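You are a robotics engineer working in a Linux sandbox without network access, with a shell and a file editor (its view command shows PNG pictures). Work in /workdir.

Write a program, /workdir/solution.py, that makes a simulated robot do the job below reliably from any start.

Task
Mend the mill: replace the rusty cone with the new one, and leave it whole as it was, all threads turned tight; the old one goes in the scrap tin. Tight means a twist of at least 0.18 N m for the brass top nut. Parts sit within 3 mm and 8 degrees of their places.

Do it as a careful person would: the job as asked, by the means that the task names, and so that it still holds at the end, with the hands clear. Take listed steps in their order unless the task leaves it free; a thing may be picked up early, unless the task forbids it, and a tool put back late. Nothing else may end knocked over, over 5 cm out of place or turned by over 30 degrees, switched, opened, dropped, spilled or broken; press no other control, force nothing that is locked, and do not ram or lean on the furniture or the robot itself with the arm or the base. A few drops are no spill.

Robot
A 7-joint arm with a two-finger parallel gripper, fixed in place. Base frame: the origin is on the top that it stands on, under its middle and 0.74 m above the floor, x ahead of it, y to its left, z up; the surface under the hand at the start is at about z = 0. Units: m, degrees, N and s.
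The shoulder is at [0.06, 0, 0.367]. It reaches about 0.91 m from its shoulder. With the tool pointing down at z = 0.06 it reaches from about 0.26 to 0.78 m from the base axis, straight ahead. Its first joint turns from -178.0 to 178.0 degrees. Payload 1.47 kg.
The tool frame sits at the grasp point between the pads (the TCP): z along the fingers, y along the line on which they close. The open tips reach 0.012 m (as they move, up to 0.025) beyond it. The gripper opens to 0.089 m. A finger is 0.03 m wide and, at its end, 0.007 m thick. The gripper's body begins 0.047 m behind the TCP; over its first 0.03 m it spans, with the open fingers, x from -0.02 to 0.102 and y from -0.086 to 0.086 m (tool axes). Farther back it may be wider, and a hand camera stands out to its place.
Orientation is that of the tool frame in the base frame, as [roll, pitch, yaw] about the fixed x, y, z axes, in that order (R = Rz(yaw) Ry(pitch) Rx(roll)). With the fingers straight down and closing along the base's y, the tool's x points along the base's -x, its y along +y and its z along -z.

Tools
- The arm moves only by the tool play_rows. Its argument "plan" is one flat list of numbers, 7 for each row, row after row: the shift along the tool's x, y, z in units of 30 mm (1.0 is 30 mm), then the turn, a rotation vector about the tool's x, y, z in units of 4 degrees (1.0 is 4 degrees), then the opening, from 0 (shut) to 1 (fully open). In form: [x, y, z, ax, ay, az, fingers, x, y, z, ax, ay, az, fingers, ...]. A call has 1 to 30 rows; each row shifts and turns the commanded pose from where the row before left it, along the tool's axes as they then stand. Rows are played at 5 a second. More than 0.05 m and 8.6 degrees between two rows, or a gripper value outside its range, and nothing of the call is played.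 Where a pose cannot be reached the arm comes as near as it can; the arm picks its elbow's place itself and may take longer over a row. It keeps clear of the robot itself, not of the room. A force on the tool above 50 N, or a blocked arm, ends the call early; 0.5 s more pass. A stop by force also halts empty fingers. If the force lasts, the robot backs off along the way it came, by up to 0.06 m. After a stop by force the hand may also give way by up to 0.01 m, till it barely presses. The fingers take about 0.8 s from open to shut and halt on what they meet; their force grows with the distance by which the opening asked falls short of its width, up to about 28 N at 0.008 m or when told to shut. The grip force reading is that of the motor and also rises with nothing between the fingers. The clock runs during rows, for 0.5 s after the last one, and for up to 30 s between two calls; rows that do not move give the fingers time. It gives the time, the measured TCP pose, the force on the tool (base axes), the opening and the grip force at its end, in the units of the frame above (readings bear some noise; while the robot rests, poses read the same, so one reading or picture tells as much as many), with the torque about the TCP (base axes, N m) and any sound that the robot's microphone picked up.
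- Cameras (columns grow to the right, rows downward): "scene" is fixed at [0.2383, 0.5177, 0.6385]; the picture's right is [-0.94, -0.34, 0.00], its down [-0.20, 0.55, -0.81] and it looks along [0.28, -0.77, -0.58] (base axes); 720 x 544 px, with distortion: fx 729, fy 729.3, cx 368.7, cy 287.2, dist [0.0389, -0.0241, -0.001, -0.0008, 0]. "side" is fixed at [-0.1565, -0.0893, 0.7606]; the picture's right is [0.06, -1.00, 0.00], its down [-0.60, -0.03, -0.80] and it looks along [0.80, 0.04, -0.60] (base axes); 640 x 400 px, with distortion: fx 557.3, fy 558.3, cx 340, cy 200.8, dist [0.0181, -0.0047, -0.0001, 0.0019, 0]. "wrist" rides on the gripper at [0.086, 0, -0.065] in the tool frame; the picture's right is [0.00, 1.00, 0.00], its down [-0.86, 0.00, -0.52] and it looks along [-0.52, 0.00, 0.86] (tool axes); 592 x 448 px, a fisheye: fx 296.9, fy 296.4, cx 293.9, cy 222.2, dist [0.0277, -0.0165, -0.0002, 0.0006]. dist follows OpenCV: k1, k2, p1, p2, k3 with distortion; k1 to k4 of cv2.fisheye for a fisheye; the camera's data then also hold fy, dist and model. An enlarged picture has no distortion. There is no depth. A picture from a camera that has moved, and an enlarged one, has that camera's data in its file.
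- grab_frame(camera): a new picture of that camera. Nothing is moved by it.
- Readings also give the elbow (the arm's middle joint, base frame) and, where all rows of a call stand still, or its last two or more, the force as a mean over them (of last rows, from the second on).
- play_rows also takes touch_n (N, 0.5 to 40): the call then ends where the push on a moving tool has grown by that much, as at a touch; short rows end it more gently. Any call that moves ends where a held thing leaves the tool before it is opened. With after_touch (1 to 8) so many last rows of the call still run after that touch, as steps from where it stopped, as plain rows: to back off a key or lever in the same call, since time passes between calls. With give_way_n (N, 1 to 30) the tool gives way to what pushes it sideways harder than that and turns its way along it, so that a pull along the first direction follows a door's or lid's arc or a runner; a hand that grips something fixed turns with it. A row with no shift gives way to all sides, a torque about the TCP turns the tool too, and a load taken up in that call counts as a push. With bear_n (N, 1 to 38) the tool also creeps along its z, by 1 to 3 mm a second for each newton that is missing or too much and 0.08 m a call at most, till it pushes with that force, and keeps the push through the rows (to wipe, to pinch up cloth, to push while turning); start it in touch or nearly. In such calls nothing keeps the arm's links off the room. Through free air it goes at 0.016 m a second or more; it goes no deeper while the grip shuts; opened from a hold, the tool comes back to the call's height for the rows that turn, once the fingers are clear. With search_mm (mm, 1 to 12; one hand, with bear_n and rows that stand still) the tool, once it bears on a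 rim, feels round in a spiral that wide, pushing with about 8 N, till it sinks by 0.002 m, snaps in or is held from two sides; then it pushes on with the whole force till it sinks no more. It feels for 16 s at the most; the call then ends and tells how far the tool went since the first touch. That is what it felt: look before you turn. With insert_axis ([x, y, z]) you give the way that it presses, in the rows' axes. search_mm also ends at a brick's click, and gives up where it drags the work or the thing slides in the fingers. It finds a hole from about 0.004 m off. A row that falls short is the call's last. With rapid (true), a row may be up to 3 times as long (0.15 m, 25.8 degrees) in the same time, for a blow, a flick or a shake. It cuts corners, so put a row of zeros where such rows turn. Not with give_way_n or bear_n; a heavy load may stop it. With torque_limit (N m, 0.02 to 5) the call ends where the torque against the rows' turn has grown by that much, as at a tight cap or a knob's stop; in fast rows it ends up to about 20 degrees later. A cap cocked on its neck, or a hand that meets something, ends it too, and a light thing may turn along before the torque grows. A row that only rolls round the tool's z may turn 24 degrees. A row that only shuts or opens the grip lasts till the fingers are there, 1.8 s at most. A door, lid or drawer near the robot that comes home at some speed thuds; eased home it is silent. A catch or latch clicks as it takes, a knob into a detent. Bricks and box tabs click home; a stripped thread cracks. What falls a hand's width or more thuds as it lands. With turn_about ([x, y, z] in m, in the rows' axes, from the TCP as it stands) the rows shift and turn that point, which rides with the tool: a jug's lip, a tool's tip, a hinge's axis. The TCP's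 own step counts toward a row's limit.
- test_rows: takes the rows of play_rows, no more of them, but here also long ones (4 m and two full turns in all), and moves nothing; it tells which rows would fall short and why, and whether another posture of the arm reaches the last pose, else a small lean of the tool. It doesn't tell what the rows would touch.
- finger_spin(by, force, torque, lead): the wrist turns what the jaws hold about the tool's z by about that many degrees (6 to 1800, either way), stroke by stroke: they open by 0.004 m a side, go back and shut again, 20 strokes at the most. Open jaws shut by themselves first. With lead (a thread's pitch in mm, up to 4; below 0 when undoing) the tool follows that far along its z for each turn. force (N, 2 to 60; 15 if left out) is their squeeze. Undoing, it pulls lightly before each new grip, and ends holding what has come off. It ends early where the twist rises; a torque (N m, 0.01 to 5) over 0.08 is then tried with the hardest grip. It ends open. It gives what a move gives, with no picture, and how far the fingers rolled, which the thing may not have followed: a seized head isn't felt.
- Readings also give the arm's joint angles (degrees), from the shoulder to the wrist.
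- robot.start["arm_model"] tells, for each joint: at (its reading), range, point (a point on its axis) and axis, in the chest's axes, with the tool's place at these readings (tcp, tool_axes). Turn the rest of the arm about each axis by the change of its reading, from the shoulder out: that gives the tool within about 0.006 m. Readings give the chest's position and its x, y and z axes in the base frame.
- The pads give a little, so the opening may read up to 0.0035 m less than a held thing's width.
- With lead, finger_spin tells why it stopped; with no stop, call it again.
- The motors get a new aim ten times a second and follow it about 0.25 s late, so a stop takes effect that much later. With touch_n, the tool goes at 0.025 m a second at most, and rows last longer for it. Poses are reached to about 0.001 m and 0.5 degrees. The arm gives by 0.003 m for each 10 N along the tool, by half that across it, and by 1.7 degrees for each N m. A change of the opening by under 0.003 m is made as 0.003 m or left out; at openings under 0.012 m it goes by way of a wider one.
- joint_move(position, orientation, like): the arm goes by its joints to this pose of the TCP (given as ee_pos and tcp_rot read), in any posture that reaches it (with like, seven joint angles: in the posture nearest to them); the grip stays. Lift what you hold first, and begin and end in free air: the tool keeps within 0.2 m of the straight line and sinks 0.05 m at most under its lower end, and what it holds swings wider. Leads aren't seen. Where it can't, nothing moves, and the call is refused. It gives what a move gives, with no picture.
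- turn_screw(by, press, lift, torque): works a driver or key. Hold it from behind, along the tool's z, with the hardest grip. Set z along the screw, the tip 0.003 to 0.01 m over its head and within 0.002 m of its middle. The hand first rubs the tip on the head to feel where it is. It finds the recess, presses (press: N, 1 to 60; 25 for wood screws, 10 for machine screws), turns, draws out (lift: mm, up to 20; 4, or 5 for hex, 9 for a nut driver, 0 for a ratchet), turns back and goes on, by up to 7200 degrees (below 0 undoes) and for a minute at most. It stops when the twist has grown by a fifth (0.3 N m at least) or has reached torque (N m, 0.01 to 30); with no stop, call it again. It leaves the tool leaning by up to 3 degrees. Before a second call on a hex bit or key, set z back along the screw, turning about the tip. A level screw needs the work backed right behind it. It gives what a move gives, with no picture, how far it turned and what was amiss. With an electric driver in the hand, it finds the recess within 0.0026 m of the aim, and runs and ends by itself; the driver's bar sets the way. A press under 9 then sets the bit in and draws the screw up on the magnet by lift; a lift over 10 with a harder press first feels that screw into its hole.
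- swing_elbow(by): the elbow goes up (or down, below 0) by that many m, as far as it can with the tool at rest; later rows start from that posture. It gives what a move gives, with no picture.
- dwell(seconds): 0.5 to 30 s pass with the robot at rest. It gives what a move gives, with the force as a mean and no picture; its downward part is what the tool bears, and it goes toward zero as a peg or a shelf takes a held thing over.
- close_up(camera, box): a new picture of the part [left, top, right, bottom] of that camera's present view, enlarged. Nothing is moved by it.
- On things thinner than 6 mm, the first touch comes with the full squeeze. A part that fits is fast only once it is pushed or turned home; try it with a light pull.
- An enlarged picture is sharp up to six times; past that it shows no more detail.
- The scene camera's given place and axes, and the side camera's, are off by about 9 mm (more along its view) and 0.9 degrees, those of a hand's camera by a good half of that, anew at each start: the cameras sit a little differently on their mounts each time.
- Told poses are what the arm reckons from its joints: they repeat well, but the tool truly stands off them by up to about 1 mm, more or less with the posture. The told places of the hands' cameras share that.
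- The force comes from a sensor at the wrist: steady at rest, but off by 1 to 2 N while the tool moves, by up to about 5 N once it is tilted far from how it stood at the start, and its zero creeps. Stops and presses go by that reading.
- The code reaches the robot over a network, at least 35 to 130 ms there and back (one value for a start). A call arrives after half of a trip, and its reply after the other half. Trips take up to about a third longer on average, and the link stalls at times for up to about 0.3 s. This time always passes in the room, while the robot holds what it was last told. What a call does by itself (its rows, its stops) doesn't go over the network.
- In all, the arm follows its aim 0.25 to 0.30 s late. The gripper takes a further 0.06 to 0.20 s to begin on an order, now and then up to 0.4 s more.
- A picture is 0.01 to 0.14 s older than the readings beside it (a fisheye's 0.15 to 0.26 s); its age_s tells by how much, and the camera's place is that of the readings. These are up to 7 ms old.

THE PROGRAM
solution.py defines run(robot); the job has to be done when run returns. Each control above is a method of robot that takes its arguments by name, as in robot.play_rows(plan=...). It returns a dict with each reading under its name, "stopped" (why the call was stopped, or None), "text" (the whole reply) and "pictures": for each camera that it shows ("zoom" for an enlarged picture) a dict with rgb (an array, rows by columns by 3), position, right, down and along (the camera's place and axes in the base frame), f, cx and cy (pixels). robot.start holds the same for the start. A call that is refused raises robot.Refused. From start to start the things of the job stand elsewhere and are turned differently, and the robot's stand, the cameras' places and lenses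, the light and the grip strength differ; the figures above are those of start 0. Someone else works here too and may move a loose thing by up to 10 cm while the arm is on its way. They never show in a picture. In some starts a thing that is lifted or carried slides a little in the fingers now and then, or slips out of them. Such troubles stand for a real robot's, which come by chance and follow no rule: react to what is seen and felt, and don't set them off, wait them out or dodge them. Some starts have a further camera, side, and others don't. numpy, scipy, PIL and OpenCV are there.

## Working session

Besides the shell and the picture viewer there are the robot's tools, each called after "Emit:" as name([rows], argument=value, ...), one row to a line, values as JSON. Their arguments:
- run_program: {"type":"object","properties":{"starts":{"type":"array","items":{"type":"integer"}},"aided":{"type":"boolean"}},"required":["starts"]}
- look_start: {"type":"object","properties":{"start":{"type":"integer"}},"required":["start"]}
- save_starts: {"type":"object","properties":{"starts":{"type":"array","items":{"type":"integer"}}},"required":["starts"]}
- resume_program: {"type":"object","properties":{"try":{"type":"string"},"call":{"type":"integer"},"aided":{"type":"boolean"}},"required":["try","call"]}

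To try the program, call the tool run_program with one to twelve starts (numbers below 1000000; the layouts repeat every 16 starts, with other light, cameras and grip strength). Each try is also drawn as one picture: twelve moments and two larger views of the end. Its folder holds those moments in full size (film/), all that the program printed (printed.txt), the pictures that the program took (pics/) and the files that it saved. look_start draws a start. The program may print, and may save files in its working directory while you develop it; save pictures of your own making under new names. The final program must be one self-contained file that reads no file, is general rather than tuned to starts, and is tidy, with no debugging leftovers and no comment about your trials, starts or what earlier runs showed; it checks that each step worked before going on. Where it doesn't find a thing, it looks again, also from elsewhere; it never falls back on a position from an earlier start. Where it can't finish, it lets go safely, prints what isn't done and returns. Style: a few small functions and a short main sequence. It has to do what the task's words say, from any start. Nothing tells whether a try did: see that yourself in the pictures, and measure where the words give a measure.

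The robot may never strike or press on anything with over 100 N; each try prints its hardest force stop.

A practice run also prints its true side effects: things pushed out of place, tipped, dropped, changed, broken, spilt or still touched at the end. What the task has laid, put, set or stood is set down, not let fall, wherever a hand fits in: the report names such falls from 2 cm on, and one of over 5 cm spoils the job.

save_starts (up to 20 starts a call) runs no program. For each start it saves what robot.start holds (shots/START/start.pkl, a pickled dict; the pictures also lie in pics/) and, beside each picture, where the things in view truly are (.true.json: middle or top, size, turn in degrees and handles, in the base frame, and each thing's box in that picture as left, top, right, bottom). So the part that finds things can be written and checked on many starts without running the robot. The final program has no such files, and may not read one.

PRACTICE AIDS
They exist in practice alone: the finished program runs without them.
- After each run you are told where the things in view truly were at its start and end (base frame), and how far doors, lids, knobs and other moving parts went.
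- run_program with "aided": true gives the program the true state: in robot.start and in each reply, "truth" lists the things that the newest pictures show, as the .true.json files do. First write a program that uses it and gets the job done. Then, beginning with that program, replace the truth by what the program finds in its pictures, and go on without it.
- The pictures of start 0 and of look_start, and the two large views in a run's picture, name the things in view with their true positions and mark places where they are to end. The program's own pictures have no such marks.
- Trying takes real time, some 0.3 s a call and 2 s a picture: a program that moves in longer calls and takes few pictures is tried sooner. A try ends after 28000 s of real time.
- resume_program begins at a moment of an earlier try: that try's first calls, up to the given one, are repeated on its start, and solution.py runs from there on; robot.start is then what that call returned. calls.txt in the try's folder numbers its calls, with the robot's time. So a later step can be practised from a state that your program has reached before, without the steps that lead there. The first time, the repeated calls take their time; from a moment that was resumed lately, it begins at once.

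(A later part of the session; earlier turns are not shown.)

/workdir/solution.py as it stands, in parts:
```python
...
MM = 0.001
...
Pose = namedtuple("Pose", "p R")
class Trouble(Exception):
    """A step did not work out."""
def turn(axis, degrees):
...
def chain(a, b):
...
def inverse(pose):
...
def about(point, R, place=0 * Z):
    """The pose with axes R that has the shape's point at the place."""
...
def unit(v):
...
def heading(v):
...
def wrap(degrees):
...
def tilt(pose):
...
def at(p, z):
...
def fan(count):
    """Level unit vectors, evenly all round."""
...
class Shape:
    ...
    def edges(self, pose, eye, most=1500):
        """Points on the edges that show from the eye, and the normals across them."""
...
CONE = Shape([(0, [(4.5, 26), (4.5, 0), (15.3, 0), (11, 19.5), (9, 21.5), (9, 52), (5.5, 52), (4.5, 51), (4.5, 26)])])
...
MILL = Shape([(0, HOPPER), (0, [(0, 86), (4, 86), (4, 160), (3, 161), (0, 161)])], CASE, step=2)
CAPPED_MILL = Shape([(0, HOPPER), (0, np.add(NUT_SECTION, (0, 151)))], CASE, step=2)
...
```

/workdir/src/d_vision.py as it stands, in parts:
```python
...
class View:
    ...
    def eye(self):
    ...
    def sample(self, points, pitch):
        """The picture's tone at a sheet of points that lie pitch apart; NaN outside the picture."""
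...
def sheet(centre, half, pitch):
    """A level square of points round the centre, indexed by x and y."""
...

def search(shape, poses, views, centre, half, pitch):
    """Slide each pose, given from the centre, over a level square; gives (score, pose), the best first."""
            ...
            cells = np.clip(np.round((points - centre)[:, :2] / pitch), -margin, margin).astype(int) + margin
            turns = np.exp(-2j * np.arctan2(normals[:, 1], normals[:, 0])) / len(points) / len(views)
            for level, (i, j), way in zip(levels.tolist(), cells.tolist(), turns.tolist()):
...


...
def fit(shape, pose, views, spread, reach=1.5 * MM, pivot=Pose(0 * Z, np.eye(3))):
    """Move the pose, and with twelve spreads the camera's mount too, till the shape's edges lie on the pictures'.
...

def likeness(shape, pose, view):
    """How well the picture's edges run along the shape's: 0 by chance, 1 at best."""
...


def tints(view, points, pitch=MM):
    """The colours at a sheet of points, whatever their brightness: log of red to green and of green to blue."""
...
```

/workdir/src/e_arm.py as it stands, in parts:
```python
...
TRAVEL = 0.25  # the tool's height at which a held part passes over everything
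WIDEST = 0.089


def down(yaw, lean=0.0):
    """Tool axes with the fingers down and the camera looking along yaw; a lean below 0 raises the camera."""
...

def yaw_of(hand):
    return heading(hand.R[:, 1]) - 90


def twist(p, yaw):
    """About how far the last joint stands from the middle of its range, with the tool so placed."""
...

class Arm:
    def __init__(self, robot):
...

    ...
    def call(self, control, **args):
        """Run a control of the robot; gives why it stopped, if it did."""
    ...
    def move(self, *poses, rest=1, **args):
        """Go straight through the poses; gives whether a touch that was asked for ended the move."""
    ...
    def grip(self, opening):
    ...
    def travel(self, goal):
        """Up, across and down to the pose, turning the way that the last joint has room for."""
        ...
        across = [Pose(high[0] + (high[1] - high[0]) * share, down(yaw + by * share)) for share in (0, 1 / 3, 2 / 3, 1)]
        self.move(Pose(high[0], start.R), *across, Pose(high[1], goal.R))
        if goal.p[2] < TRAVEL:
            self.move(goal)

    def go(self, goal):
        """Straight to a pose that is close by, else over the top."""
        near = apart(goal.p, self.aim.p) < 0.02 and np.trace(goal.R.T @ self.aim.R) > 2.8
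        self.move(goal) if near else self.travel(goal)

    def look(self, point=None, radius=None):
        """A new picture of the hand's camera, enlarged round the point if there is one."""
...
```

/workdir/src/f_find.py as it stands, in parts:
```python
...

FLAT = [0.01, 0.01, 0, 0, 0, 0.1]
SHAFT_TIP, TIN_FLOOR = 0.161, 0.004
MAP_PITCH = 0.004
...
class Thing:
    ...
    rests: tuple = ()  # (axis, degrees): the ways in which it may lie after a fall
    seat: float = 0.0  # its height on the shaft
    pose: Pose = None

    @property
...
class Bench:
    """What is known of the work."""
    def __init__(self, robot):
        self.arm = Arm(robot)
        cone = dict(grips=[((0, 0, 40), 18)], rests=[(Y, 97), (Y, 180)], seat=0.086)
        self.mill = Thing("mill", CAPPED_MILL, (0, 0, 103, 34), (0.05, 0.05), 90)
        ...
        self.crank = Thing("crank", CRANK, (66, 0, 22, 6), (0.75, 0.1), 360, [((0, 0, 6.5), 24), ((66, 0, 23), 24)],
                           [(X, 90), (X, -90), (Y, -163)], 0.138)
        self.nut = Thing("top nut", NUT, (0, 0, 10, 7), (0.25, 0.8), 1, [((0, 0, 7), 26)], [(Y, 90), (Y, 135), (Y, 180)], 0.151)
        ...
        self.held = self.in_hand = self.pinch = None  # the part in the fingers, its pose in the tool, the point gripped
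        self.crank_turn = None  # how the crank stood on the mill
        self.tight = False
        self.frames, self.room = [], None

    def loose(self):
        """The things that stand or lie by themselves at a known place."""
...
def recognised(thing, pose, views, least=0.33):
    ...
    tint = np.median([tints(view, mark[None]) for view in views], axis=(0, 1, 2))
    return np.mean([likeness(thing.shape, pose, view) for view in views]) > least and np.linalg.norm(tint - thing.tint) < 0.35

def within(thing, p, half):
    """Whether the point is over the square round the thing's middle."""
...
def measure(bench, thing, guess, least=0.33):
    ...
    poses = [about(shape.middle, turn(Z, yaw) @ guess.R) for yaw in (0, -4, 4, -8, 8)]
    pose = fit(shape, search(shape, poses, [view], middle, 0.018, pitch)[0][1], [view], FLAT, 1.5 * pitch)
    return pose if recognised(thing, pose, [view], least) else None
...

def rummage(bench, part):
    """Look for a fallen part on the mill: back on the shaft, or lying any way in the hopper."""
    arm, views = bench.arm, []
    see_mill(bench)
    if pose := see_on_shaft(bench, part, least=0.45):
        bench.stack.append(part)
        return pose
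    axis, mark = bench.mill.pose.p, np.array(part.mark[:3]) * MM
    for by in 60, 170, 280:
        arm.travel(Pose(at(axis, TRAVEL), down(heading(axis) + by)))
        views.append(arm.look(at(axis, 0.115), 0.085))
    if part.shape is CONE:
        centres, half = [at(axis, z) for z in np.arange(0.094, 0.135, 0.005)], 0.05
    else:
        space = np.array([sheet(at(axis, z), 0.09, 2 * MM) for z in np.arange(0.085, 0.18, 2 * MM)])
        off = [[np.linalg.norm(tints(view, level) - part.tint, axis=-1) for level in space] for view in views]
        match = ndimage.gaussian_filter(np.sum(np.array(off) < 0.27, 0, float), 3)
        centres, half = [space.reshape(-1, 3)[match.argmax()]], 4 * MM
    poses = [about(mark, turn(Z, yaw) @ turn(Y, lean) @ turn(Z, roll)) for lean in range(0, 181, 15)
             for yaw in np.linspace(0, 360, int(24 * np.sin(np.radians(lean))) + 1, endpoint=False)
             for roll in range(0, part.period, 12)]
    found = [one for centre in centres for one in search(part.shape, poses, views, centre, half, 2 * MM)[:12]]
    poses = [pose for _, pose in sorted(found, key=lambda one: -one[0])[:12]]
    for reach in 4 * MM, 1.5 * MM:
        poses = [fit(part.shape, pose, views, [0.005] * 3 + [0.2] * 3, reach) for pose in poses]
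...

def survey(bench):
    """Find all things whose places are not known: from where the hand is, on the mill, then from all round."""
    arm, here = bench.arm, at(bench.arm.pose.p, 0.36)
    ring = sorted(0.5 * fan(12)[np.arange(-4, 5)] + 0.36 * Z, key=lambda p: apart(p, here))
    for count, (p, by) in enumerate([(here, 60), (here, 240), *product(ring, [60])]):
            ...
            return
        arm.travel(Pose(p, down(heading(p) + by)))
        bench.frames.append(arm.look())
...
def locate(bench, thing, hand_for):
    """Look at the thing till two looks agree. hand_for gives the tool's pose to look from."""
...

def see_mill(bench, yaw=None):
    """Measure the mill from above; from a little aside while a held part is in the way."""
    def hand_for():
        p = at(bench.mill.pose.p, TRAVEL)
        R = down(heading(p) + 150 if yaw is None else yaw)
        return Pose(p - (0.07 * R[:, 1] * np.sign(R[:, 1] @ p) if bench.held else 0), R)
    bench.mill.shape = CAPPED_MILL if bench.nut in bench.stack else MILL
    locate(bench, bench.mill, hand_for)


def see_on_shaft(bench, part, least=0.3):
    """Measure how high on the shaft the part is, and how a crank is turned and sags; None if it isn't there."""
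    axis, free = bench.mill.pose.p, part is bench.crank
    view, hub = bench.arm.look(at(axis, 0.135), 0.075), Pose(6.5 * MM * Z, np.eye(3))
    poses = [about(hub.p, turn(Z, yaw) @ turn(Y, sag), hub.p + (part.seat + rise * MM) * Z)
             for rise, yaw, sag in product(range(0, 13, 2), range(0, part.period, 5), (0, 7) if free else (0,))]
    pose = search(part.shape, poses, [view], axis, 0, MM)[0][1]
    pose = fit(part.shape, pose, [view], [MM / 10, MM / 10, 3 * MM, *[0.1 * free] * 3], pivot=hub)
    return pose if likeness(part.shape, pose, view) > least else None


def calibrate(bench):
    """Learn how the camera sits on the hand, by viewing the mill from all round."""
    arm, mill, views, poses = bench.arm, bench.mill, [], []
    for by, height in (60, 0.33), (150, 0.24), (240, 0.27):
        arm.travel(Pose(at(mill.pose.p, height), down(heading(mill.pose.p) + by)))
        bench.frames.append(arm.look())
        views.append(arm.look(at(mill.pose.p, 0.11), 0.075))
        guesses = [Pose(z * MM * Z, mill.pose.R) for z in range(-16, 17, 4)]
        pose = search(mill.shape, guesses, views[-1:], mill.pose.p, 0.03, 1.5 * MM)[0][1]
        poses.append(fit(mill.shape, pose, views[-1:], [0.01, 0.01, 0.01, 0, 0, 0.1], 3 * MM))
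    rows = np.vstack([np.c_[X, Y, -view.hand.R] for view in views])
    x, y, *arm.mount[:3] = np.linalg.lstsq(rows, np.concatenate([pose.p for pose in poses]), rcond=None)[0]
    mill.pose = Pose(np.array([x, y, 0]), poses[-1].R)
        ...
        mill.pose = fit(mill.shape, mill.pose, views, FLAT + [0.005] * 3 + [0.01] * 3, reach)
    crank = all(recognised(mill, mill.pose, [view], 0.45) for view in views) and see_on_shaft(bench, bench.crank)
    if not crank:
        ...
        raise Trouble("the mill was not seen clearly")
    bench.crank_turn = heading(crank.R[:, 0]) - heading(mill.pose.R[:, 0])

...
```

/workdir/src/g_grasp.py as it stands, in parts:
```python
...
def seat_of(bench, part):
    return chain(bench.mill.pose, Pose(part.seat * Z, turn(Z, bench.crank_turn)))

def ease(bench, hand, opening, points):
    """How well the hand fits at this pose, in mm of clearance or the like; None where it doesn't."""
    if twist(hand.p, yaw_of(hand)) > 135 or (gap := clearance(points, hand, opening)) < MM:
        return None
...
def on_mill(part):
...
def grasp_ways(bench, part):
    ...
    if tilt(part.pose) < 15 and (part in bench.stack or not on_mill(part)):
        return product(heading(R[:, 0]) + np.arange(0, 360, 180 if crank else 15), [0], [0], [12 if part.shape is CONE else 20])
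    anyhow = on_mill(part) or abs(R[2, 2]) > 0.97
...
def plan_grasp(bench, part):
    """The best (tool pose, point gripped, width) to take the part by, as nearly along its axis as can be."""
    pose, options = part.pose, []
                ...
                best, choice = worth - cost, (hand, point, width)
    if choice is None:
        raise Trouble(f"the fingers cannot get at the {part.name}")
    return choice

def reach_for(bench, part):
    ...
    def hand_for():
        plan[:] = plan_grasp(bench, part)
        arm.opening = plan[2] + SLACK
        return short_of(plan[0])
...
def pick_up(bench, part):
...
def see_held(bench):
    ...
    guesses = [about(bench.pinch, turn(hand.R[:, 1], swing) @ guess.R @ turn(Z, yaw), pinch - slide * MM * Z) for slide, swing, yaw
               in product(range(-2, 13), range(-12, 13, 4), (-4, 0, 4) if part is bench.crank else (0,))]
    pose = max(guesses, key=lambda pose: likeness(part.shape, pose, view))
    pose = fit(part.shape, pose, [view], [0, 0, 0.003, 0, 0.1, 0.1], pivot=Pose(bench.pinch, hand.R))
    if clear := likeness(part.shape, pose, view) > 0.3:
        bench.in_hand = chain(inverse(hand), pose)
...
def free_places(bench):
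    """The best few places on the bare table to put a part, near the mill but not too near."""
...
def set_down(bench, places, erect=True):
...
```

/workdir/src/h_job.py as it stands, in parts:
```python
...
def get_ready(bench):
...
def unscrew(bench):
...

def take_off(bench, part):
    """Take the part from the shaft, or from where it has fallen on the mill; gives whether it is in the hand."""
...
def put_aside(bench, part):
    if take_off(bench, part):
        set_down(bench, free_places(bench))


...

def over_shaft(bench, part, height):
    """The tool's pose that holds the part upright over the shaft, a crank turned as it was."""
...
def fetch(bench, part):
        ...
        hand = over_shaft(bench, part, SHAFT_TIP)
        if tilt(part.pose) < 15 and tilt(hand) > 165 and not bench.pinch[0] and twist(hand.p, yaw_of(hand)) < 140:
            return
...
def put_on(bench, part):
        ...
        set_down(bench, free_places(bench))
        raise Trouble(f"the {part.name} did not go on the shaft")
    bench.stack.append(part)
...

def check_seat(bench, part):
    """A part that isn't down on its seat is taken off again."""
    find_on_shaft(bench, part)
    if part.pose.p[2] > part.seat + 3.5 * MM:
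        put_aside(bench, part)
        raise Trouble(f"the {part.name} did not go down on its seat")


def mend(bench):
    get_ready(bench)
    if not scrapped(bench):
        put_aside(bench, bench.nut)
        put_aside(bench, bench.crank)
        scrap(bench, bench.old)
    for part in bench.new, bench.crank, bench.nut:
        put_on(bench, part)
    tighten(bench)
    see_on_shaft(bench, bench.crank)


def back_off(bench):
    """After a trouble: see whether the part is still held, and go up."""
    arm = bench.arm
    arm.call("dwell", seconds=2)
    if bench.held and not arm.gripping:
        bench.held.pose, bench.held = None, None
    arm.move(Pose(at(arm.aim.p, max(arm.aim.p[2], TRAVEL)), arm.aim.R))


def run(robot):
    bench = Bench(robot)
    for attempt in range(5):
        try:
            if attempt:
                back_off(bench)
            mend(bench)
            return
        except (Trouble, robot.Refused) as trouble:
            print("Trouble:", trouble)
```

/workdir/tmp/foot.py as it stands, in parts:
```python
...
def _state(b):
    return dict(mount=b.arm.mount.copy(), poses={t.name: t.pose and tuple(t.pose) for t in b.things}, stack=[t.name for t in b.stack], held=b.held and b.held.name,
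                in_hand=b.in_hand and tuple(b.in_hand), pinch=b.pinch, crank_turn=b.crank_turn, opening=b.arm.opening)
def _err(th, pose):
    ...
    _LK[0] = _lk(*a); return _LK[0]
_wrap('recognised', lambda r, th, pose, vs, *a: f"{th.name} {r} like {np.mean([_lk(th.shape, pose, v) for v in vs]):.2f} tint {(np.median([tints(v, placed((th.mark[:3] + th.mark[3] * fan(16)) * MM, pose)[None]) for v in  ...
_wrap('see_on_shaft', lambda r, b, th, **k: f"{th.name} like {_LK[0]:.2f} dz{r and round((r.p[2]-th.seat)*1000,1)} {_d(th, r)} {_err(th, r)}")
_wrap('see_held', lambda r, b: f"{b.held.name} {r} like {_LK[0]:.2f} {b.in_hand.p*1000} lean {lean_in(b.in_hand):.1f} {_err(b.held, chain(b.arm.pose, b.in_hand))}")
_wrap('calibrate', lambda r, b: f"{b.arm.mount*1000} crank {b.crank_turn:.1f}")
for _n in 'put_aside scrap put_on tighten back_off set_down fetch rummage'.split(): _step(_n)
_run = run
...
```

View /workdir/tmp/a.png

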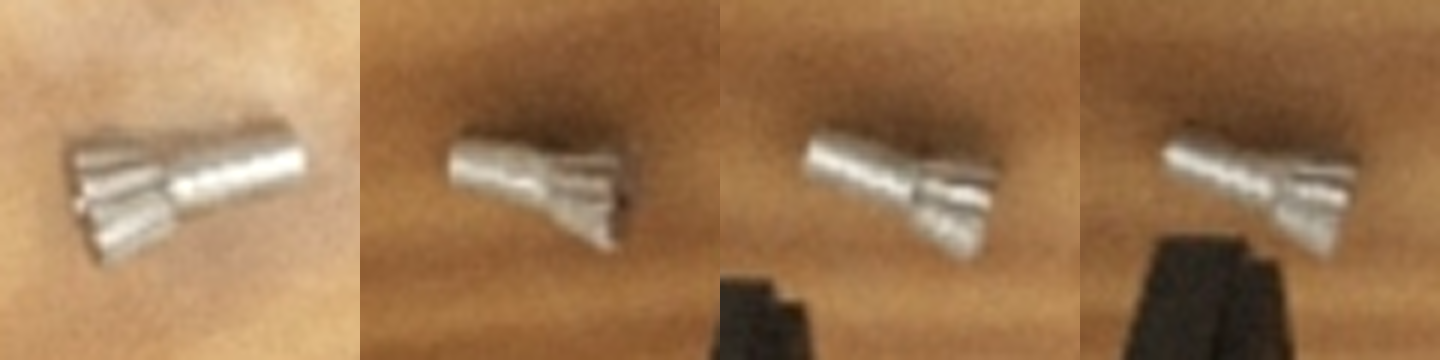

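```bash
cd /workdir && cp -r src tmp/src_v1 && python3 - <<'EOF'
import re
def sub(f,a,b,n=1):
    s=open(f).read(); assert s.count(a)>=1,(f,a); open(f,'w').write(s.replace(a,b) if n==0 else s.replace(a,b,n))
D,E,F,G,H=['src/'+x for x in ('d_vision.py','e_arm.py','f_find.py','g_grasp.py','h_job.py')]
# ---- vision
sub(D,'''def search(shape''','''def evenly(normals):
    """Weights that give each direction of edge about the same say, so that a few long lines prove little."""
    bins = (heading(normals.T) // 30 % 6).astype(int)
    weights = 1 / (np.bincount(bins)[bins] + 0.03 * len(bins))
    return weights / weights.sum()


def search(shape''')
sub(D,"turns = np.exp(-2j * np.arctan2(normals[:, 1], normals[:, 0])) / len(points) / len(views)","turns = np.exp(-2j * np.radians(heading(normals.T))) * evenly(normals) / len(views)")
s=open(D).read(); a=s.index('def likeness'); b=s.index('def tints')
s=s[:a]+'''def likeness(shape, pose, views):
    """How well the pictures' edges run along the shape's: 0 by chance, 1 at best."""
    scores = []
    for view in views:
        points, normals = shape.edges(pose, view.eye)
        ways = np.stack([normals, np.cross(normals, unit(view.eye - points))], 1) * 0.5 * MM
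        slopes = view.sample(points[:, None] + ways, 0.6 * MM) - view.sample(points[:, None] - ways, 0.6 * MM)
        across, along = np.mean(slopes ** 2, -1).T
        score, weights = (across - along) / (across + along + 0.02 ** 2), evenly(normals)
        scores.append(np.nansum(score * weights) / max(np.isfinite(score) @ weights, 0.7))
    return np.mean(scores)


def best_fit(shape, found, views, *args, **options):
    """Fit each of the poses that a search has found, and give the one that is most like the pictures."""
    poses = [fit(shape, pose, views, *args, **options) for _, pose in found]
    return max(poses, key=lambda pose: likeness(shape, pose, views))


'''+s[b:]
open(D,'w').write(s)
# ---- arm
sub(E,"WIDEST = 0.089\n","WIDEST = 0.089\nSHOULDER = np.array([0.06, 0, 0.367])\n")
sub(E,'''class Arm:''','''def in_reach(hand):
    x, y, z = (hand.p - SHOULDER) @ hand.R
    return np.hypot(np.hypot(x, y) - 0.076, z - 0.247) < 0.643


def pulled_in(hand):
    """The pose, brought toward the robot till the arm reaches it."""
    while not in_reach(hand):
        hand = Pose(hand.p + 0.002 * unit(at(SHOULDER - hand.p, 0)), hand.R)
    return hand


class Arm:''')
sub(E,'''        self.move(Pose(high[0], start.R), *across, Pose(high[1], goal.R))
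        if goal.p[2] < TRAVEL:
            self.move(goal)
''','''        self.move(*map(pulled_in, [Pose(high[0], start.R), *across, Pose(high[1], goal.R)]))
        if goal.p[2] < TRAVEL:
            self.move(pulled_in(goal))
''')
sub(E,"self.move(goal) if near else self.travel(goal)","self.move(pulled_in(goal)) if near else self.travel(goal)")
sub(E,'''def yaw_of''','''def overhead(p, by, height=TRAVEL):
    """The tool over the point, with the camera looking so many degrees to the left of outward."""
    return Pose(at(p, height), down(heading(p) + by))


def yaw_of''')
# ---- find
sub(F,"    seat: float = 0.0  # its height on the shaft\n","    seat: float = 0.0  # its height on the shaft\n    swing: int = 0  # how far it may tip between the pads\n")
sub(F,"seat=0.086)","seat=0.086, swing=12)")
sub(F,"(Y, -163)], 0.138)","(Y, -163)], 0.138, 24)")
sub(F,"self.crank_turn = None  # how the crank stood on the mill\n        self.tight = False\n","self.headings = None  # of the mill and its crank, as they were found\n")
sub(F,"np.mean([likeness(thing.shape, pose, view) for view in views]) > least","likeness(thing.shape, pose, views) > least")
sub(F,"pose = fit(shape, search(shape, poses, [view], middle, 0.018, pitch)[0][1], [view], FLAT, 1.5 * pitch)","pose = best_fit(shape, search(shape, poses, [view], middle, 0.018, pitch)[:2], [view], FLAT, 1.5 * pitch)")
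s=open(F).read(); a=s.index('def rummage'); b=s.index('def survey')
s=s[:a]+'''def rummage(bench, part):
    """Look for a fallen part on the mill: back on the shaft, or lying any way in the hopper."""
    views = view_shaft(bench, 150, 270, 50)
    if pose := see_on_shaft(bench, part, views, least=0.45):
        bench.stack.append(part)
        return pose
    axis, mark = bench.mill.pose.p, np.array(part.mark[:3]) * MM
    if part.shape is CONE:
        centres, half = [at(axis, z) for z in np.arange(0.094, 0.135, 0.005)], 0.05
    else:
        space = np.array([sheet(at(axis, z), 0.09, 2 * MM) for z in np.arange(0.085, 0.18, 2 * MM)])
        off = [[np.linalg.norm(tints(view, level) - part.tint, axis=-1) for level in space] for view in views]
        match = ndimage.gaussian_filter(np.sum(np.array(off) < 0.27, 0, float), 3)
        centres, half = [space.reshape(-1, 3)[match.argmax()]], 4 * MM
    poses = [about(mark, turn(Z, yaw) @ turn(Y, lean) @ turn(Z, roll)) for lean in range(0, 181, 15)
             for yaw in np.linspace(0, 360, int(24 * np.sin(np.radians(lean))) + 1, endpoint=False)
             for roll in range(0, part.period, 12)]
    found = [one for centre in centres for one in search(part.shape, poses, views, centre, half, 2 * MM)[:12]]
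    pose = best_fit(part.shape, sorted(found, key=lambda one: -one[0])[:12], views, FREE, 3 * MM)
    pose = fit(part.shape, pose, views, FREE)
    return pose if recognised(part, pose, views, 0.3) else None


'''+s[b:]
a=s.index('def see_mill'); b=s.index('def calibrate')
s=s[:a]+'''def see_mill(bench, yaw=None):
    """Measure the mill from above; from aside, at the yaw given, while a held part is in the way."""
    def hand_for():
        hand = overhead(bench.mill.pose.p, 150)
        if yaw is None:
            return hand
        side = down(yaw)[:, 1]
        return Pose(hand.p - (0.12 if bench.held is bench.crank else 0.07) * side * np.sign(side @ hand.p), down(yaw))
    bench.mill.shape = CAPPED_MILL if bench.nut in bench.stack else MILL
    locate(bench, bench.mill, hand_for)


def view_shaft(bench, *sides):
    """Measure the mill, then take pictures of its top from several sides."""
    see_mill(bench)
    views = []
    for by in sides:
        bench.arm.go(overhead(bench.mill.pose.p, by))
        views.append(bench.arm.look(at(bench.mill.pose.p, 0.135), 0.09))
    return views


def see_on_shaft(bench, part, views, least=0.3):
    """Measure how high on the shaft the part is, and how a crank is turned and sags; None if it isn't there."""
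    free, hub = part is bench.crank, Pose(6.5 * MM * Z, np.eye(3))
    poses = [about(hub.p, turn(Z, yaw) @ turn(Y, sag), hub.p + (part.seat + rise * MM) * Z)
             for rise, yaw, sag in product(range(0, 13, 2), range(0, part.period, 5), (0, 7) if free else (0,))]
    found = search(part.shape, poses, views, bench.mill.pose.p, 0, MM)[:4]
    pose = best_fit(part.shape, found, views, [MM / 10, MM / 10, 3 * MM, *[0.1 * free] * 3], pivot=hub)
    return pose if likeness(part.shape, pose, views) > least else None


'''+s[b:]
open(F,'w').write(s)
sub(F,"FLAT = [0.01, 0.01, 0, 0, 0, 0.1]\n","FLAT, FREE = [0.01, 0.01, 0, 0, 0, 0.1], [0.005] * 3 + [0.2] * 3  # spreads for fits\n")
sub(F,"arm.travel(Pose(p, down(heading(p) + by)))","arm.travel(overhead(p, by, 0.36))")
sub(F,'''arm, here = bench.arm, at(bench.arm.pose.p, 0.36)
    ring = sorted(0.5 * fan(12)[np.arange(-4, 5)] + 0.36 * Z,''','''arm, here = bench.arm, bench.arm.pose.p
    ring = sorted(0.5 * fan(12)[np.arange(-4, 5)],''')
sub(F,"arm.travel(Pose(at(mill.pose.p, height), down(heading(mill.pose.p) + by)))","arm.travel(overhead(mill.pose.p, by, height))")
sub(F,"arm.look(at(mill.pose.p, 0.11), 0.075)","arm.look(at(mill.pose.p, 0.12), 0.085)")
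sub(F,"and see_on_shaft(bench, bench.crank)","and see_on_shaft(bench, bench.crank, views)")
sub(F,'''    bench.crank_turn = heading(crank.R[:, 0]) - heading(mill.pose.R[:, 0])''','''    bench.headings = heading(mill.pose.R[:, 0]), heading(crank.R[:, 0])''')
# ---- grasp
sub(G,'''    return chain(bench.mill.pose, Pose(part.seat * Z, turn(Z, bench.crank_turn)))''','''    mill, crank = bench.headings
    turned = wrap(4 * (heading(bench.mill.pose.R[:, 0]) - mill)) / 4
    return Pose(at(bench.mill.pose.p, part.seat), turn(Z, crank + turned))''')
sub(G,"if twist(hand.p, yaw_of(hand)) > 135 or (gap","if not in_reach(hand) or twist(hand.p, yaw_of(hand)) > 135 or (gap")
sub(G,'''        return product(heading(R[:, 0]) + np.arange(0, 360, 180 if crank else 15), [0], [0], [12 if part.shape is CONE else 20])''',
'''        leans = [0] if in_reach(overhead(part.middle, 180, 0.22)) else [0, -7, -13, -25]
        return product(heading(R[:, 0]) + np.arange(0, 360, 180 if crank else 15), leans, [0], [12 if part.shape is CONE else 20])''')
sub(G,'''    if choice is None:
        raise Trouble(f"the fingers cannot get at the {part.name}")
    return choice''','''    return choice''')
sub(G,'''take the part by, as nearly along its axis as can be."""''','''take the part by, as nearly along its axis as can be; or None."""''')
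sub(G,'''        plan[:] = plan_grasp(bench, part)
''','''        plan[:] = plan_grasp(bench, part) or []
        if not plan:
            part.pose = None
            raise Trouble(f"the fingers cannot get at the {part.name}")
''')
sub(G,"in product(range(-2, 13), range(-12, 13, 4),","in product(range(-2, 13), range(-part.swing, part.swing + 1, 4),")
sub(G,"likeness(part.shape, pose, view))","likeness(part.shape, pose, [view]))")
sub(G,"[0, 0, 0.003, 0, 0.1, 0.1]","[0, 0, 0.003, 0, part.swing / 120, 0.1]")
sub(G,"likeness(part.shape, pose, view) > 0.3","likeness(part.shape, pose, [view]) > 0.3")
# ---- job
s=open(H).read()
s=s.replace('''    see_mill(bench)
    part.pose = see_on_shaft(bench, part)
''','''    part.pose = see_on_shaft(bench, part, view_shaft(bench, 150, 60))
''')
a=s.index('def take_off'); b=s.index('def over_shaft')
s=s[:a]+'''def take(bench, part):
    """Have the part in the hand, from the shaft or from where it is."""
    if part in bench.stack:
        find_on_shaft(bench, part)
    unscrew(bench) if part in bench.stack and part is bench.nut else pick_up(bench, part)


def put_aside(bench, part):
    take(bench, part)
    set_down(bench, free_places(bench))


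def strip(bench, count):
    """Take parts off the shaft till so many are left."""
    while len(bench.stack) > count:
        put_aside(bench, bench.stack[-1])


def clear_mill(bench):
    """Take off a part that has fallen on the mill; what is in the way on the shaft comes off first."""
    for part in filter(on_mill, bench.parts_loose()):
        while bench.stack and on_mill(part) and not plan_grasp(bench, part):
            strip(bench, len(bench.stack) - 1)
            part.pose = None
            survey(bench)
        put_aside(bench, part)


def scrap(bench, part):
    """Put the part in the tin."""
    take(bench, part)
    see_tin(bench)
    set_down(bench, [at(bench.tin.pose.p, TIN_FLOOR)], erect=False)
    check_tin(bench)


def see_tin(bench):
    locate(bench, bench.tin, lambda: overhead(bench.tin.pose.p, 110))


def scrapped(bench):
    return bench.old in bench.loose() and within(bench.tin, bench.old.middle, 0.04)


def check_tin(bench):
    see_tin(bench)
    locate(bench, bench.old, lambda: overhead(bench.old.middle, 110))
    if not scrapped(bench):
        raise Trouble("the rusty cone is not in the tin")


'''+s[b:]
s=s.replace("tilt(hand) > 165 and","tilt(hand) > (165 if part is bench.new else 178) and")
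a=s.index('def check_seat')
s=s[:a]+'''def check_seat(bench, part):
    """A part that isn't down on its seat, or not turned as it was, is taken off again."""
    find_on_shaft(bench, part)
    off = chain(inverse(seat_of(bench, part)), part.pose)
    if off.p[2] > 3 * MM or part is bench.crank and abs(heading(off.R[:, 0])) > 7:
        strip(bench, bench.stack.index(part))
        raise Trouble(f"the {part.name} did not sit in its place")


def mend(bench):
    get_ready(bench)
    clear_mill(bench)
    if not scrapped(bench):
        strip(bench, int(bench.old in bench.stack))
        scrap(bench, bench.old)
    for part in bench.new, bench.crank, bench.nut:
        put_on(bench, part)
    tighten(bench)
    check_seat(bench, bench.crank)
    check_tin(bench)


def back_off(bench):
    """After a trouble: go up, and put down a part that is still in the fingers."""
    arm = bench.arm
    arm.call("dwell", seconds=2)
    if bench.held and not arm.gripping:
        bench.held.pose, bench.held = None, None
    arm.move(pulled_in(Pose(at(arm.aim.p, max(arm.aim.p[2], TRAVEL)), arm.aim.R)))
    if bench.held:
        set_down(bench, free_places(bench))
    arm.grip(WIDEST)


def run(robot):
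    bench = Bench(robot)
    for attempt in range(12):
        try:
            if attempt:
                back_off(bench)
            mend(bench)
            return
        except (Trouble, robot.Refused) as trouble:
            print("Trouble:", trouble)
'''
s=s.replace('''        set_down(bench, free_places(bench))
        raise Trouble(f"the {part.name} did not go on the shaft")''','''        raise Trouble(f"the {part.name} did not go on the shaft")''')
s=s.replace("for part in filter(on_mill, bench.parts_loose()):","for part in [thing for thing in bench.loose() if thing.grips and on_mill(thing)]:")
open(H,'w').write(s)
# ---- harness
T='tmp/foot.py'
sub(T,"crank_turn=b.crank_turn","headings=b.headings")
sub(T,"crank {b.crank_turn:.1f}","crank {b.headings[1]:.1f}")
sub(T,"np.mean([_lk(th.shape, pose, v) for v in vs])","_lk(th.shape, pose, vs)")
sub(T,"lambda r, b, th, **k: f\"{th.name} like","lambda r, b, th, vs, **k: f\"{th.name} like")
sub(T,"fetch rummage'","fetch rummage clear_mill check_tin'")
EOF
cat > tmp/drop.py <<'EOF'

# ---- emulated drops
_D = dict(left=None, n=0, rng=None)
_th = take_hold
def take_hold(bench, part, point):
    if _D['rng'] is None: _D['rng'] = np.random.default_rng(int(abs(bench.arm.robot.start['ee_pos'][1]) * 1e4) + SEED)
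    g = _D['rng']
    _D['left'] = None
    if _D['n'] < MAXD and g.random() < PD.get(part.name, 0) and not _D.get('skip'):
        _D['left'] = int(g.choice(ROWS)); _D['n'] += 1
    _D['skip'] = False
    return _th(bench, part, point)
_call = Arm.call
def _dropping(s, control, **a):
    if control == 'play_rows' and _D['left'] is not None and s.opening == 0:
        rows = np.reshape(a['plan'], (-1, 7))
        if len(rows) > _D['left']:
            rows = np.vstack([rows[:_D['left']], [[0]*6 + [0.6]] * 2, [[0]*7] * 2]); _D['left'] = None; _D['skip'] = True
            s.reply = s.robot.play_rows(plan=rows.ravel().tolist()); s.aim = s.pose
            _t('!! EMULATED DROP')
            raise Trouble("the part slipped out of the fingers")
        _D['left'] -= len(rows)
    return _call(s, control, **a)
Arm.call = _dropping
EOF
cat > tmp/p1.py <<'EOF'
SEED, MAXD, PD, ROWS = 0, 3, {'top nut': .6, 'crank': .4, 'rusty cone': .5, 'new cone': .6}, [2, 3, 5, 7, 9, 11, 13]
EOF
python3 build.py tmp/foot.py tmp/drop.py tmp/p1.py; python3 -m pyflakes solution.py 2>&1 | head
```

```text
1150 lines
python3.13: No module named pyflakes
```

Emit:
run_program(starts=[1,11,15,5,6,7], aided=true)

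```text
start 1: the program ran to its end; ended at 594 s after 212 calls; force stops 0; side effects: none; picture: runs/014_start1/film.png
truly, at the start (base frame, m): pimento mill middle [0.301, -0.66, 0.081], turned -132.0 degrees; new cone middle [0.255, -0.43, 0.026], turned 149.0 degrees; mill crank middle [0.28, -0.685, 0.155], turned -132.0 degrees; brass top nut middle [0.301, -0.66, 0.161], turned -132.0 degrees; rusty cone middle [0.301, -0.66, 0.112], turned -132.0 degrees; scrap tin top [0.132, -0.532, 0.004], turned -95.0 degrees; coconut grater leaflet middle [0.584, -0.07, 0.133], turned -90.0 degrees; grater drum middle [0.37, -0.258, 0.046], turned -90.0 degrees; green grater base middle [0.32, -0.105, 0.023], turned -90.0 degrees; crank grip middle [0.29, -0.25, 0.023], turned -90.0 degrees; grater crank middle [0.308, -0.34, 0.016], turned 0.0 degrees; thumb nut middle [0.212, -0.286, 0.012], turned -90.0 degrees; lock pin middle [0.178, -0.225, 0.009], turned -90.0 degrees
truly, at the end (base frame, m): pimento mill middle [0.302, -0.66, 0.081], turned -132.0 degrees; new cone middle [0.255, -0.43, 0.026], turned 149.0 degrees; mill crank middle [-0.018, -0.628, 0.017], turned 177.0 degrees; brass top nut middle [0.349, -0.483, 0.011], turned -32.0 degrees; rusty cone middle [0.13, -0.533, 0.03], turned 116.0 degrees; scrap tin top [0.132, -0.532, 0.004], turned -95.0 degrees; grater drum middle [0.37, -0.258, 0.046], turned -90.0 degrees; crank grip middle [0.29, -0.25, 0.023], turned -90.0 degrees; grater crank middle [0.308, -0.34, 0.016], turned 0.0 degrees; thumb nut middle [0.212, -0.286, 0.012], turned -90.0 degrees; green grater base middle [0.32, -0.105, 0.023], turned -90.0 degrees; wooden pusher middle [0.165, -0.352, 0.035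], turned -90.0 degrees; coconut grater leaflet middle [0.584, -0.07, 0.133], turned -90.0 degrees; thumb nut middle [0.15, -0.286, 0.012], turned -90.0 degrees; lock pin middle [0.178, -0.225, 0.009], turned -90.0 degrees; pimento mill leaflet middle [0.549, -0.529, 0.133], turned -88.0 degrees
Trouble: the fingers cannot get at the new cone
Trouble: the fingers cannot get at the new cone
Trouble: the fingers cannot get at the new cone
Trouble: the fingers cannot get at the new cone
Trouble: the fingers cannot get at the new cone
Trouble: the fingers cannot get at the new cone
Trouble: the fingers cannot get at the new cone
Trouble: the fingers cannot get at the new cone
Trouble: the fingers cannot get at the new cone
Trouble: the fingers cannot get at the new cone
Trouble: the fingers cannot get at the new cone
Trouble: the fingers cannot get at the new cone

start 11: the program ran to its end; ended at 1111 s after 521 calls; force stops 0; side effects: none; picture: runs/014_start11/film.png
truly, at the start (base frame, m): pimento mill middle [0.341, -0.48, 0.081], turned -40.0 degrees; new cone middle [0.16, -0.73, 0.026], turned 32.0 degrees; mill crank middle [0.366, -0.502, 0.155], turned -40.0 degrees; brass top nut middle [0.341, -0.48, 0.161], turned -40.0 degrees; rusty cone middle [0.341, -0.48, 0.112], turned -40.0 degrees; scrap tin top [0.13, -0.555, 0.004], turned -30.0 degrees; coconut grater leaflet middle [0.584, -0.07, 0.133], turned -90.0 degrees; grater drum middle [0.37, -0.258, 0.046], turned -90.0 degrees; green grater base middle [0.32, -0.105, 0.023], turned -90.0 degrees; crank grip middle [0.29, -0.25, 0.023], turned -90.0 degrees; grater crank middle [0.308, -0.34, 0.016], turned 0.0 degrees; thumb nut middle [0.212, -0.286, 0.012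], turned -90.0 degrees; lock pin middle [0.178, -0.225, 0.009], turned -90.0 degrees; coconut chunk middle [0.175, -0.035, 0.012], turned -78.0 degrees; thumb nut middle [0.15, -0.286, 0.012], turned -90.0 degrees
truly, at the end (base frame, m): pimento mill middle [0.337, -0.473, 0.081], turned -40.0 degrees; new cone middle [0.16, -0.73, 0.026], turned 32.0 degrees; mill crank middle [0.446, -0.609, 0.013], turned 69.0 degrees; brass top nut middle [-0.002, -0.394, 0.011], turned 176.0 degrees; rusty cone middle [0.132, -0.555, 0.03], turned -148.0 degrees; scrap tin top [0.13, -0.555, 0.004], turned -30.0 degrees; grater drum middle [0.37, -0.258, 0.046], turned -90.0 degrees; crank grip middle [0.29, -0.25, 0.023], turned -90.0 degrees; thumb nut middle [0.212, -0.286, 0.012], turned -90.0 degrees; grater crank middle [0.308, -0.34, 0.016], turned 0.0 degrees; wooden pusher middle [0.165, -0.352, 0.035], turned -90.0 degrees; thumb nut middle [0.15, -0.286, 0.012], turned -90.0 degrees; lock pin middle [0.178, -0.225, 0.009], turned -90.0 degrees; green grater base middle [0.32, -0.105, 0.023], turned -90.0 degrees; coconut chunk middle [0.175, -0.035, 0.012], turned -78.0 degrees; coconut grater leaflet middle [0.584, -0.07, 0.133], turned -90.0 degrees
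Trouble: the part slipped out of the fingers
Trouble: the part slipped out of the fingers
Trouble: the part slipped out of the fingers
Trouble: the fingers cannot get at the new cone
Trouble: the fingers cannot get at the new cone
Trouble: the fingers cannot get at the new cone
Trouble: the new cone does not stay put
Trouble: the new cone does not stay put
Trouble: the arm did not get where it was sent
Trouble: the fingers cannot get at the new cone
Trouble: the fingers cannot get at the new cone
Trouble: the fingers cannot get at the new cone

start 15: the program ran to its end; ended at 857 s after 405 calls; force stops 0; side effects: none; picture: runs/014_start15/film.png
truly, at the start (base frame, m): pimento mill middle [0.351, -0.439, 0.081], turned -95.0 degrees; new cone middle [0.239, -0.703, 0.026], turned -60.0 degrees; mill crank middle [0.348, -0.472, 0.155], turned -95.0 degrees; brass top nut middle [0.351, -0.439, 0.161], turned -95.0 degrees; rusty cone middle [0.351, -0.439, 0.112], turned -95.0 degrees; scrap tin top [0.207, -0.552, 0.004], turned 87.0 degrees; wooden pusher middle [0.165, -0.352, 0.035], turned -90.0 degrees; thumb nut middle [0.15, -0.286, 0.012], turned -90.0 degrees; scrap tin middle [0.207, -0.552, 0.011], turned 87.0 degrees; thumb nut middle [0.212, -0.286, 0.012], turned -90.0 degrees; lock pin middle [0.179, -0.225, 0.009], turned -90.0 degrees
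truly, at the end (base frame, m): pimento mill middle [0.351, -0.439, 0.081], turned -95.0 degrees; new cone middle [0.239, -0.703, 0.026], turned -60.0 degrees; mill crank middle [0.027, -0.52, 0.017], turned -140.0 degrees; brass top nut middle [0.06, -0.436, 0.011], turned 118.0 degrees; rusty cone middle [0.208, -0.553, 0.03], turned -49.0 degrees; scrap tin top [0.207, -0.552, 0.004], turned 87.0 degrees; thumb nut middle [0.15, -0.286, 0.012], turned -90.0 degrees; wooden pusher middle [0.165, -0.352, 0.035], turned -90.0 degrees; lock pin middle [0.179, -0.225, 0.009], turned -90.0 degrees; thumb nut middle [0.212, -0.286, 0.012], turned -90.0 degrees; crank grip middle [0.29, -0.25, 0.023], turned -90.0 degrees; coconut chunk middle [0.175, -0.035, 0.012], turned -78.0 degrees; grater crank middle [0.308, -0.34, 0.016], turned 0.0 degrees; grater drum middle [0.37, -0.258, 0.046], turned -90.0 degrees; green grater base middle [0.32, -0.105, 0.023], turned -90.0 degrees
Trouble: the part slipped out of the fingers
Trouble: the arm was stopped: stopped in row 16: the arm was blocked (upper arm on something outside); the commanded pose is now the measured one
Trouble: the arm was stopped: stopped in row 17: the arm was blocked (forearm on something outside); the commanded pose is now the measured one
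Trouble: the arm was stopped: stopped in row 17: the arm was blocked (forearm on something outside); the commanded pose is now the measured one
Trouble: the arm was stopped: stopped in row 17: the arm was blocked (forearm on something outside); the commanded pose is now the measured one
Trouble: the arm was stopped: stopped in row 17: the arm was blocked (forearm on something outside); the commanded pose is now the measured one
Trouble: the arm was stopped: stopped in row 17: the arm was blocked (forearm on something outside); the commanded pose is now the measured one
Trouble: the arm was stopped: stopped in row 17: the arm was blocked (forearm on something outside); the commanded pose is now the measured one
Trouble: the arm was stopped: stopped in row 17: the arm was blocked (forearm on something outside); the commanded pose is now the measured one
Trouble: the arm was stopped: stopped in row 17: the arm was blocked (forearm on something outside); the commanded pose is now the measured one
Trouble: the arm was stopped: stopped in row 17: the arm was blocked (forearm on something outside); the commanded pose is now the measured one
Trouble: the arm was stopped: stopped in row 17: the arm was blocked (forearm on something outside); the commanded pose is now the measured one

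start 5: the program ran to its end; ended at 688 s after 194 calls; force stops 0; side effects: none; picture: runs/014_start5/film.png
truly, at the start (base frame, m): pimento mill middle [0.633, -0.072, 0.081], turned -27.0 degrees; new cone middle [0.494, -0.333, 0.026], turned 47.0 degrees; mill crank middle [0.663, -0.087, 0.155], turned -27.0 degrees; brass top nut middle [0.633, -0.072, 0.161], turned -27.0 degrees; rusty cone middle [0.633, -0.072, 0.112], turned -27.0 degrees; scrap tin top [0.44, -0.164, 0.004], turned 68.0 degrees; scrap tin middle [0.44, -0.164, 0.011], turned 68.0 degrees
truly, at the end (base frame, m): pimento mill middle [0.633, -0.072, 0.081], turned -27.0 degrees; new cone middle [0.633, -0.072, 0.112], turned -14.0 degrees; mill crank middle [0.661, -0.087, 0.155], turned -29.0 degrees; brass top nut middle [0.633, -0.072, 0.161], turned 164.0 degrees; rusty cone middle [0.441, -0.166, 0.03], turned -139.0 degrees; scrap tin top [0.44, -0.164, 0.004], turned 68.0 degrees; scrap tin middle [0.44, -0.164, 0.011], turned 68.0 degrees; wooden pusher middle [0.33, -0.026, 0.035], turned -45.0 degrees; thumb nut middle [0.273, 0.01, 0.012], turned -45.0 degrees; thumb nut middle [0.317, 0.054, 0.012], turned -45.0 degrees; grater crank middle [0.423, 0.084, 0.016], turned 45.0 degrees; crank grip middle [0.346, 0.134, 0.023], turned -45.0 degrees; lock pin middle [0.25, 0.073, 0.009], turned -45.0 degrees; grater drum middle [0.409, 0.185, 0.046], turned -45.0 degrees
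Trouble: the part slipped out of the fingers

start 6: the program ran to its end; ended at 1334 s after 656 calls; force stops 0; side effects: grater nut0 tipped; grater nut1 tipped; grater nut0 was pushed out of place; grater nut1 was pushed out of place; picture: runs/014_start6/film.png
truly, at the start (base frame, m): pimento mill middle [0.342, -0.511, 0.081], turned -88.0 degrees; new cone middle [0.195, -0.497, 0.026], turned 119.0 degrees; mill crank middle [0.343, -0.544, 0.155], turned -88.0 degrees; brass top nut middle [0.342, -0.511, 0.161], turned -88.0 degrees; rusty cone middle [0.342, -0.511, 0.112], turned -88.0 degrees; scrap tin top [0.125, -0.597, 0.004], turned 99.0 degrees
truly, at the end (base frame, m): pimento mill middle [0.342, -0.511, 0.081], turned -88.0 degrees; new cone middle [0.343, -0.511, 0.112], turned 116.0 degrees; mill crank middle [0.343, -0.545, 0.152], turned -90.0 degrees; brass top nut middle [0.133, -0.408, 0.013], turned 103.0 degrees; rusty cone middle [0.123, -0.602, 0.03], turned -170.0 degrees; scrap tin top [0.125, -0.597, 0.004], turned 99.0 degrees; coconut grater leaflet middle [0.584, -0.02, 0.133], turned -90.0 degrees; green grater base middle [0.32, -0.055, 0.023], turned -90.0 degrees; grater drum middle [0.37, -0.208, 0.046], turned -90.0 degrees; crank grip middle [0.29, -0.2, 0.023], turned -90.0 degrees
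Trouble: the part slipped out of the fingers
Trouble: the part slipped out of the fingers
Trouble: the part slipped out of the fingers
Trouble: the top nut does not stay put
Trouble: the top nut did not go on the shaft
Trouble: the top nut did not go on the shaft
Trouble: the top nut does not stay put
Trouble: the top nut does not stay put
Trouble: the top nut does not stay put
Trouble: the top nut did not go on the shaft
Trouble: the top nut does not stay put
Trouble: the arm did not get where it was sent

start 7: the program ran to its end; ended at 649 s after 260 calls; force stops 0; side effects: none; picture: runs/014_start7/film.png
truly, at the start (base frame, m): pimento mill middle [0.38, -0.501, 0.081], turned -82.0 degrees; new cone middle [0.316, -0.632, 0.026], turned 50.0 degrees; mill crank middle [0.384, -0.533, 0.155], turned -82.0 degrees; brass top nut middle [0.38, -0.501, 0.161], turned -82.0 degrees; rusty cone middle [0.38, -0.501, 0.112], turned -82.0 degrees; scrap tin top [0.181, -0.509, 0.004], turned 46.0 degrees; grater drum middle [0.37, -0.258, 0.046], turned -90.0 degrees; crank grip middle [0.29, -0.25, 0.023], turned -90.0 degrees; grater crank middle [0.308, -0.34, 0.016], turned 0.0 degrees; thumb nut middle [0.212, -0.286, 0.012], turned -90.0 degrees
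truly, at the end (base frame, m): pimento mill middle [0.38, -0.501, 0.081], turned -82.0 degrees; new cone middle [0.316, -0.632, 0.026], turned 50.0 degrees; mill crank middle [0.044, -0.404, 0.017], turned -14.0 degrees; brass top nut middle [0.06, -0.628, 0.011], turned 129.0 degrees; rusty cone middle [0.178, -0.513, 0.03], turned -166.0 degrees; scrap tin top [0.181, -0.509, 0.004], turned 46.0 degrees; grater drum middle [0.37, -0.258, 0.046], turned -90.0 degrees; crank grip middle [0.29, -0.25, 0.023], turned -90.0 degrees; grater crank middle [0.308, -0.34, 0.016], turned 0.0 degrees; thumb nut middle [0.212, -0.286, 0.012], turned -90.0 degrees; green grater base middle [0.32, -0.105, 0.023], turned -90.0 degrees; coconut grater leaflet middle [0.584, -0.07, 0.133], turned -90.0 degrees; wooden pusher middle [0.165, -0.352, 0.035], turned -90.0 degrees; lock pin middle [0.179, -0.225, 0.009], turned -90.0 degrees; thumb nut middle [0.15, -0.286, 0.012], turned -90.0 degrees; pimento mill leaflet middle [0.582, -0.524, 0.133], turned -90.0 degrees
Trouble: the part slipped out of the fingers
Trouble: the fingers cannot get at the rusty cone
Trouble: the fingers cannot get at the new cone
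Trouble: the fingers cannot get at the new cone
Trouble: the fingers cannot get at the new cone
Trouble: the fingers cannot get at the new cone
Trouble: the fingers cannot get at the new cone
Trouble: the fingers cannot get at the new cone
Trouble: the fingers cannot get at the new cone
Trouble: the fingers cannot get at the new cone
Trouble: the fingers cannot get at the new cone
Trouble: the fingers cannot get at the new cone
```

```bash
cd /workdir && cat > tmp/k.sh <<'EOF'
#!/bin/bash
# key lines of a trace: k.sh run pattern [from] [to]
grep -nE "$2" /workdir/runs/$1/trace.txt | sed -E 's/ +/ /g; s/recognised/R/; s/\[ /[/g' | cut -c1-${5:-150} | sed -n "${3:-1},${4:-40}p"
EOF
chmod +x tmp/k.sh; for r in 1 7; do tmp/k.sh 014_start$r 'new cone|!!' 1 14; echo; done; tmp/k.sh 014_start15 'new cone (T|l)|!!|blocked' 1 10 220
```

```text
16: R new cone True like 0.52 tint [8 8] [365.7 -266.8 26. ] y-8.0 t0.0 err [110.7 163.2 -0. ] y149 t0
204:== put_on new cone
205:== fetch new cone
208: R new cone False like 0.20 tint [8 10] [350.1 -249. 26. ] y0.0 t0.0 err [95.1 181. -0. ] y149 t0
212: R new cone True like 0.52 tint [1 11] [216.4 -289. 26. ] y172.0 t180.0 err [-38.6 141. -0. ] y149 t0
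213:!! TROUBLE the fingers cannot get at the new cone
221: R new cone True like 0.52 tint [3 12] [216.6 -289.1 26. ] y-172.0 t180.0 err [-38.4 140.9 -0. ] y149 t0
223:== put_on new cone
224:== fetch new cone
225:!! TROUBLE the fingers cannot get at the new cone
233: R new cone True like 0.51 tint [2 12] [216.6 -289.1 26. ] y-172.0 t180.0 err [-38.4 140.9 -0. ] y149 t0
235:== put_on new cone
236:== fetch new cone
237:!! TROUBLE the fingers cannot get at the new cone

18: R new cone False like 0.33 tint [1 1] [276.5 -335.8 26. ] y-0.0 t0.0 err [-39.5 296.2 0. ] y50 t0
20: R new cone False like 0.44 tint [16 25] [285.1 -239.8 26. ] y8.0 t0.0 err [-30.9 392.2 0. ] y50 t0
26: R new cone False like 0.38 tint [33 41] [293.9 -253.1 26. ] y0.0 t0.0 err [-22.1 378.9 0. ] y50 t0
28: R new cone False like 0.34 tint [8 12] [513.4 -181.7 26. ] y4.0 t0.0 err [197.4 450.3 -0. ] y50 t0
30: R new cone False like 0.17 tint [25 54] [571.8 -489.9 26. ] y-4.0 t0.0 err [255.8 142.1 -0. ] y50 t0
32: R new cone False like 0.37 tint [14 15] [355.1 -258.8 26. ] y-8.0 t0.0 err [39.1 373.2 0. ] y50 t0
34: R new cone False like 0.30 tint [54 97] [168.8 -288. 26. ] y8.0 t0.0 err [-147.2 344. -0. ] y50 t0
38: R new cone True like 0.48 tint [3 2] [367.1 -247.9 26. ] y0.0 t0.0 err [51.1 384.1 -0. ] y50 t0
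126:!! EMULATED DROP
127:!! TROUBLE the part slipped out of the fingers
163:!! TROUBLE the fingers cannot get at the rusty cone
244:== put_on new cone
245:== fetch new cone
248: R new cone False like 0.23 tint [13 12] [355.3 -248.9 26. ] y8.0 t0.0 err [39.3 383.1 -0. ] y50 t0

10: R new cone True like 0.74 tint [24 27] [237.3 -711.5 26. ] y4.0 t0.0 err [-1.7 -8.5 0. ] y-60 t0
74:!! EMULATED DROP
75:!! TROUBLE the part slipped out of the fingers
172:120 416s play_r [90.6 -247.8 356.8] y-6 l-1 F [-0.8 0.1 -0.7] w34.3 j [-90 -46 6 149 4 77 100] stopped in row 16: the arm was blocked (upper arm on something outside)
173:!! TROUBLE the arm was stopped: stopped in row 16: the arm was blocked (upper arm on something outside); the commanded pose is now the measured one
210:146 460s play_r [101. -242.7 360. ] y-4 l-0 F [-0.9 -0.1 -1. ] w88.8 j [-120 -55 28 148 22 84 79] stopped in row 17: the arm was blocked (forearm on something outside)
211:!! TROUBLE the arm was stopped: stopped in row 17: the arm was blocked (forearm on something outside); the commanded pose is now the measured one
248:172 503s play_r [102.7 -241.6 357.2] y-4 l-0 F [-1. 0. -0.7] w88.8 j [-120 -55 28 149 23 84 78] stopped in row 17: the arm was blocked (forearm on something outside)
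249:!! TROUBLE the arm was stopped: stopped in row 17: the arm was blocked (forearm on something outside); the commanded pose is now the measured one
290:200 547s play_r [101.9 -243. 359.5] y-4 l-1 F [-0.5 0.3 -0.1] w88.8 j [-121 -56 29 148 23 84 78] stopped in row 17: the arm was blocked (forearm on something outside)
```

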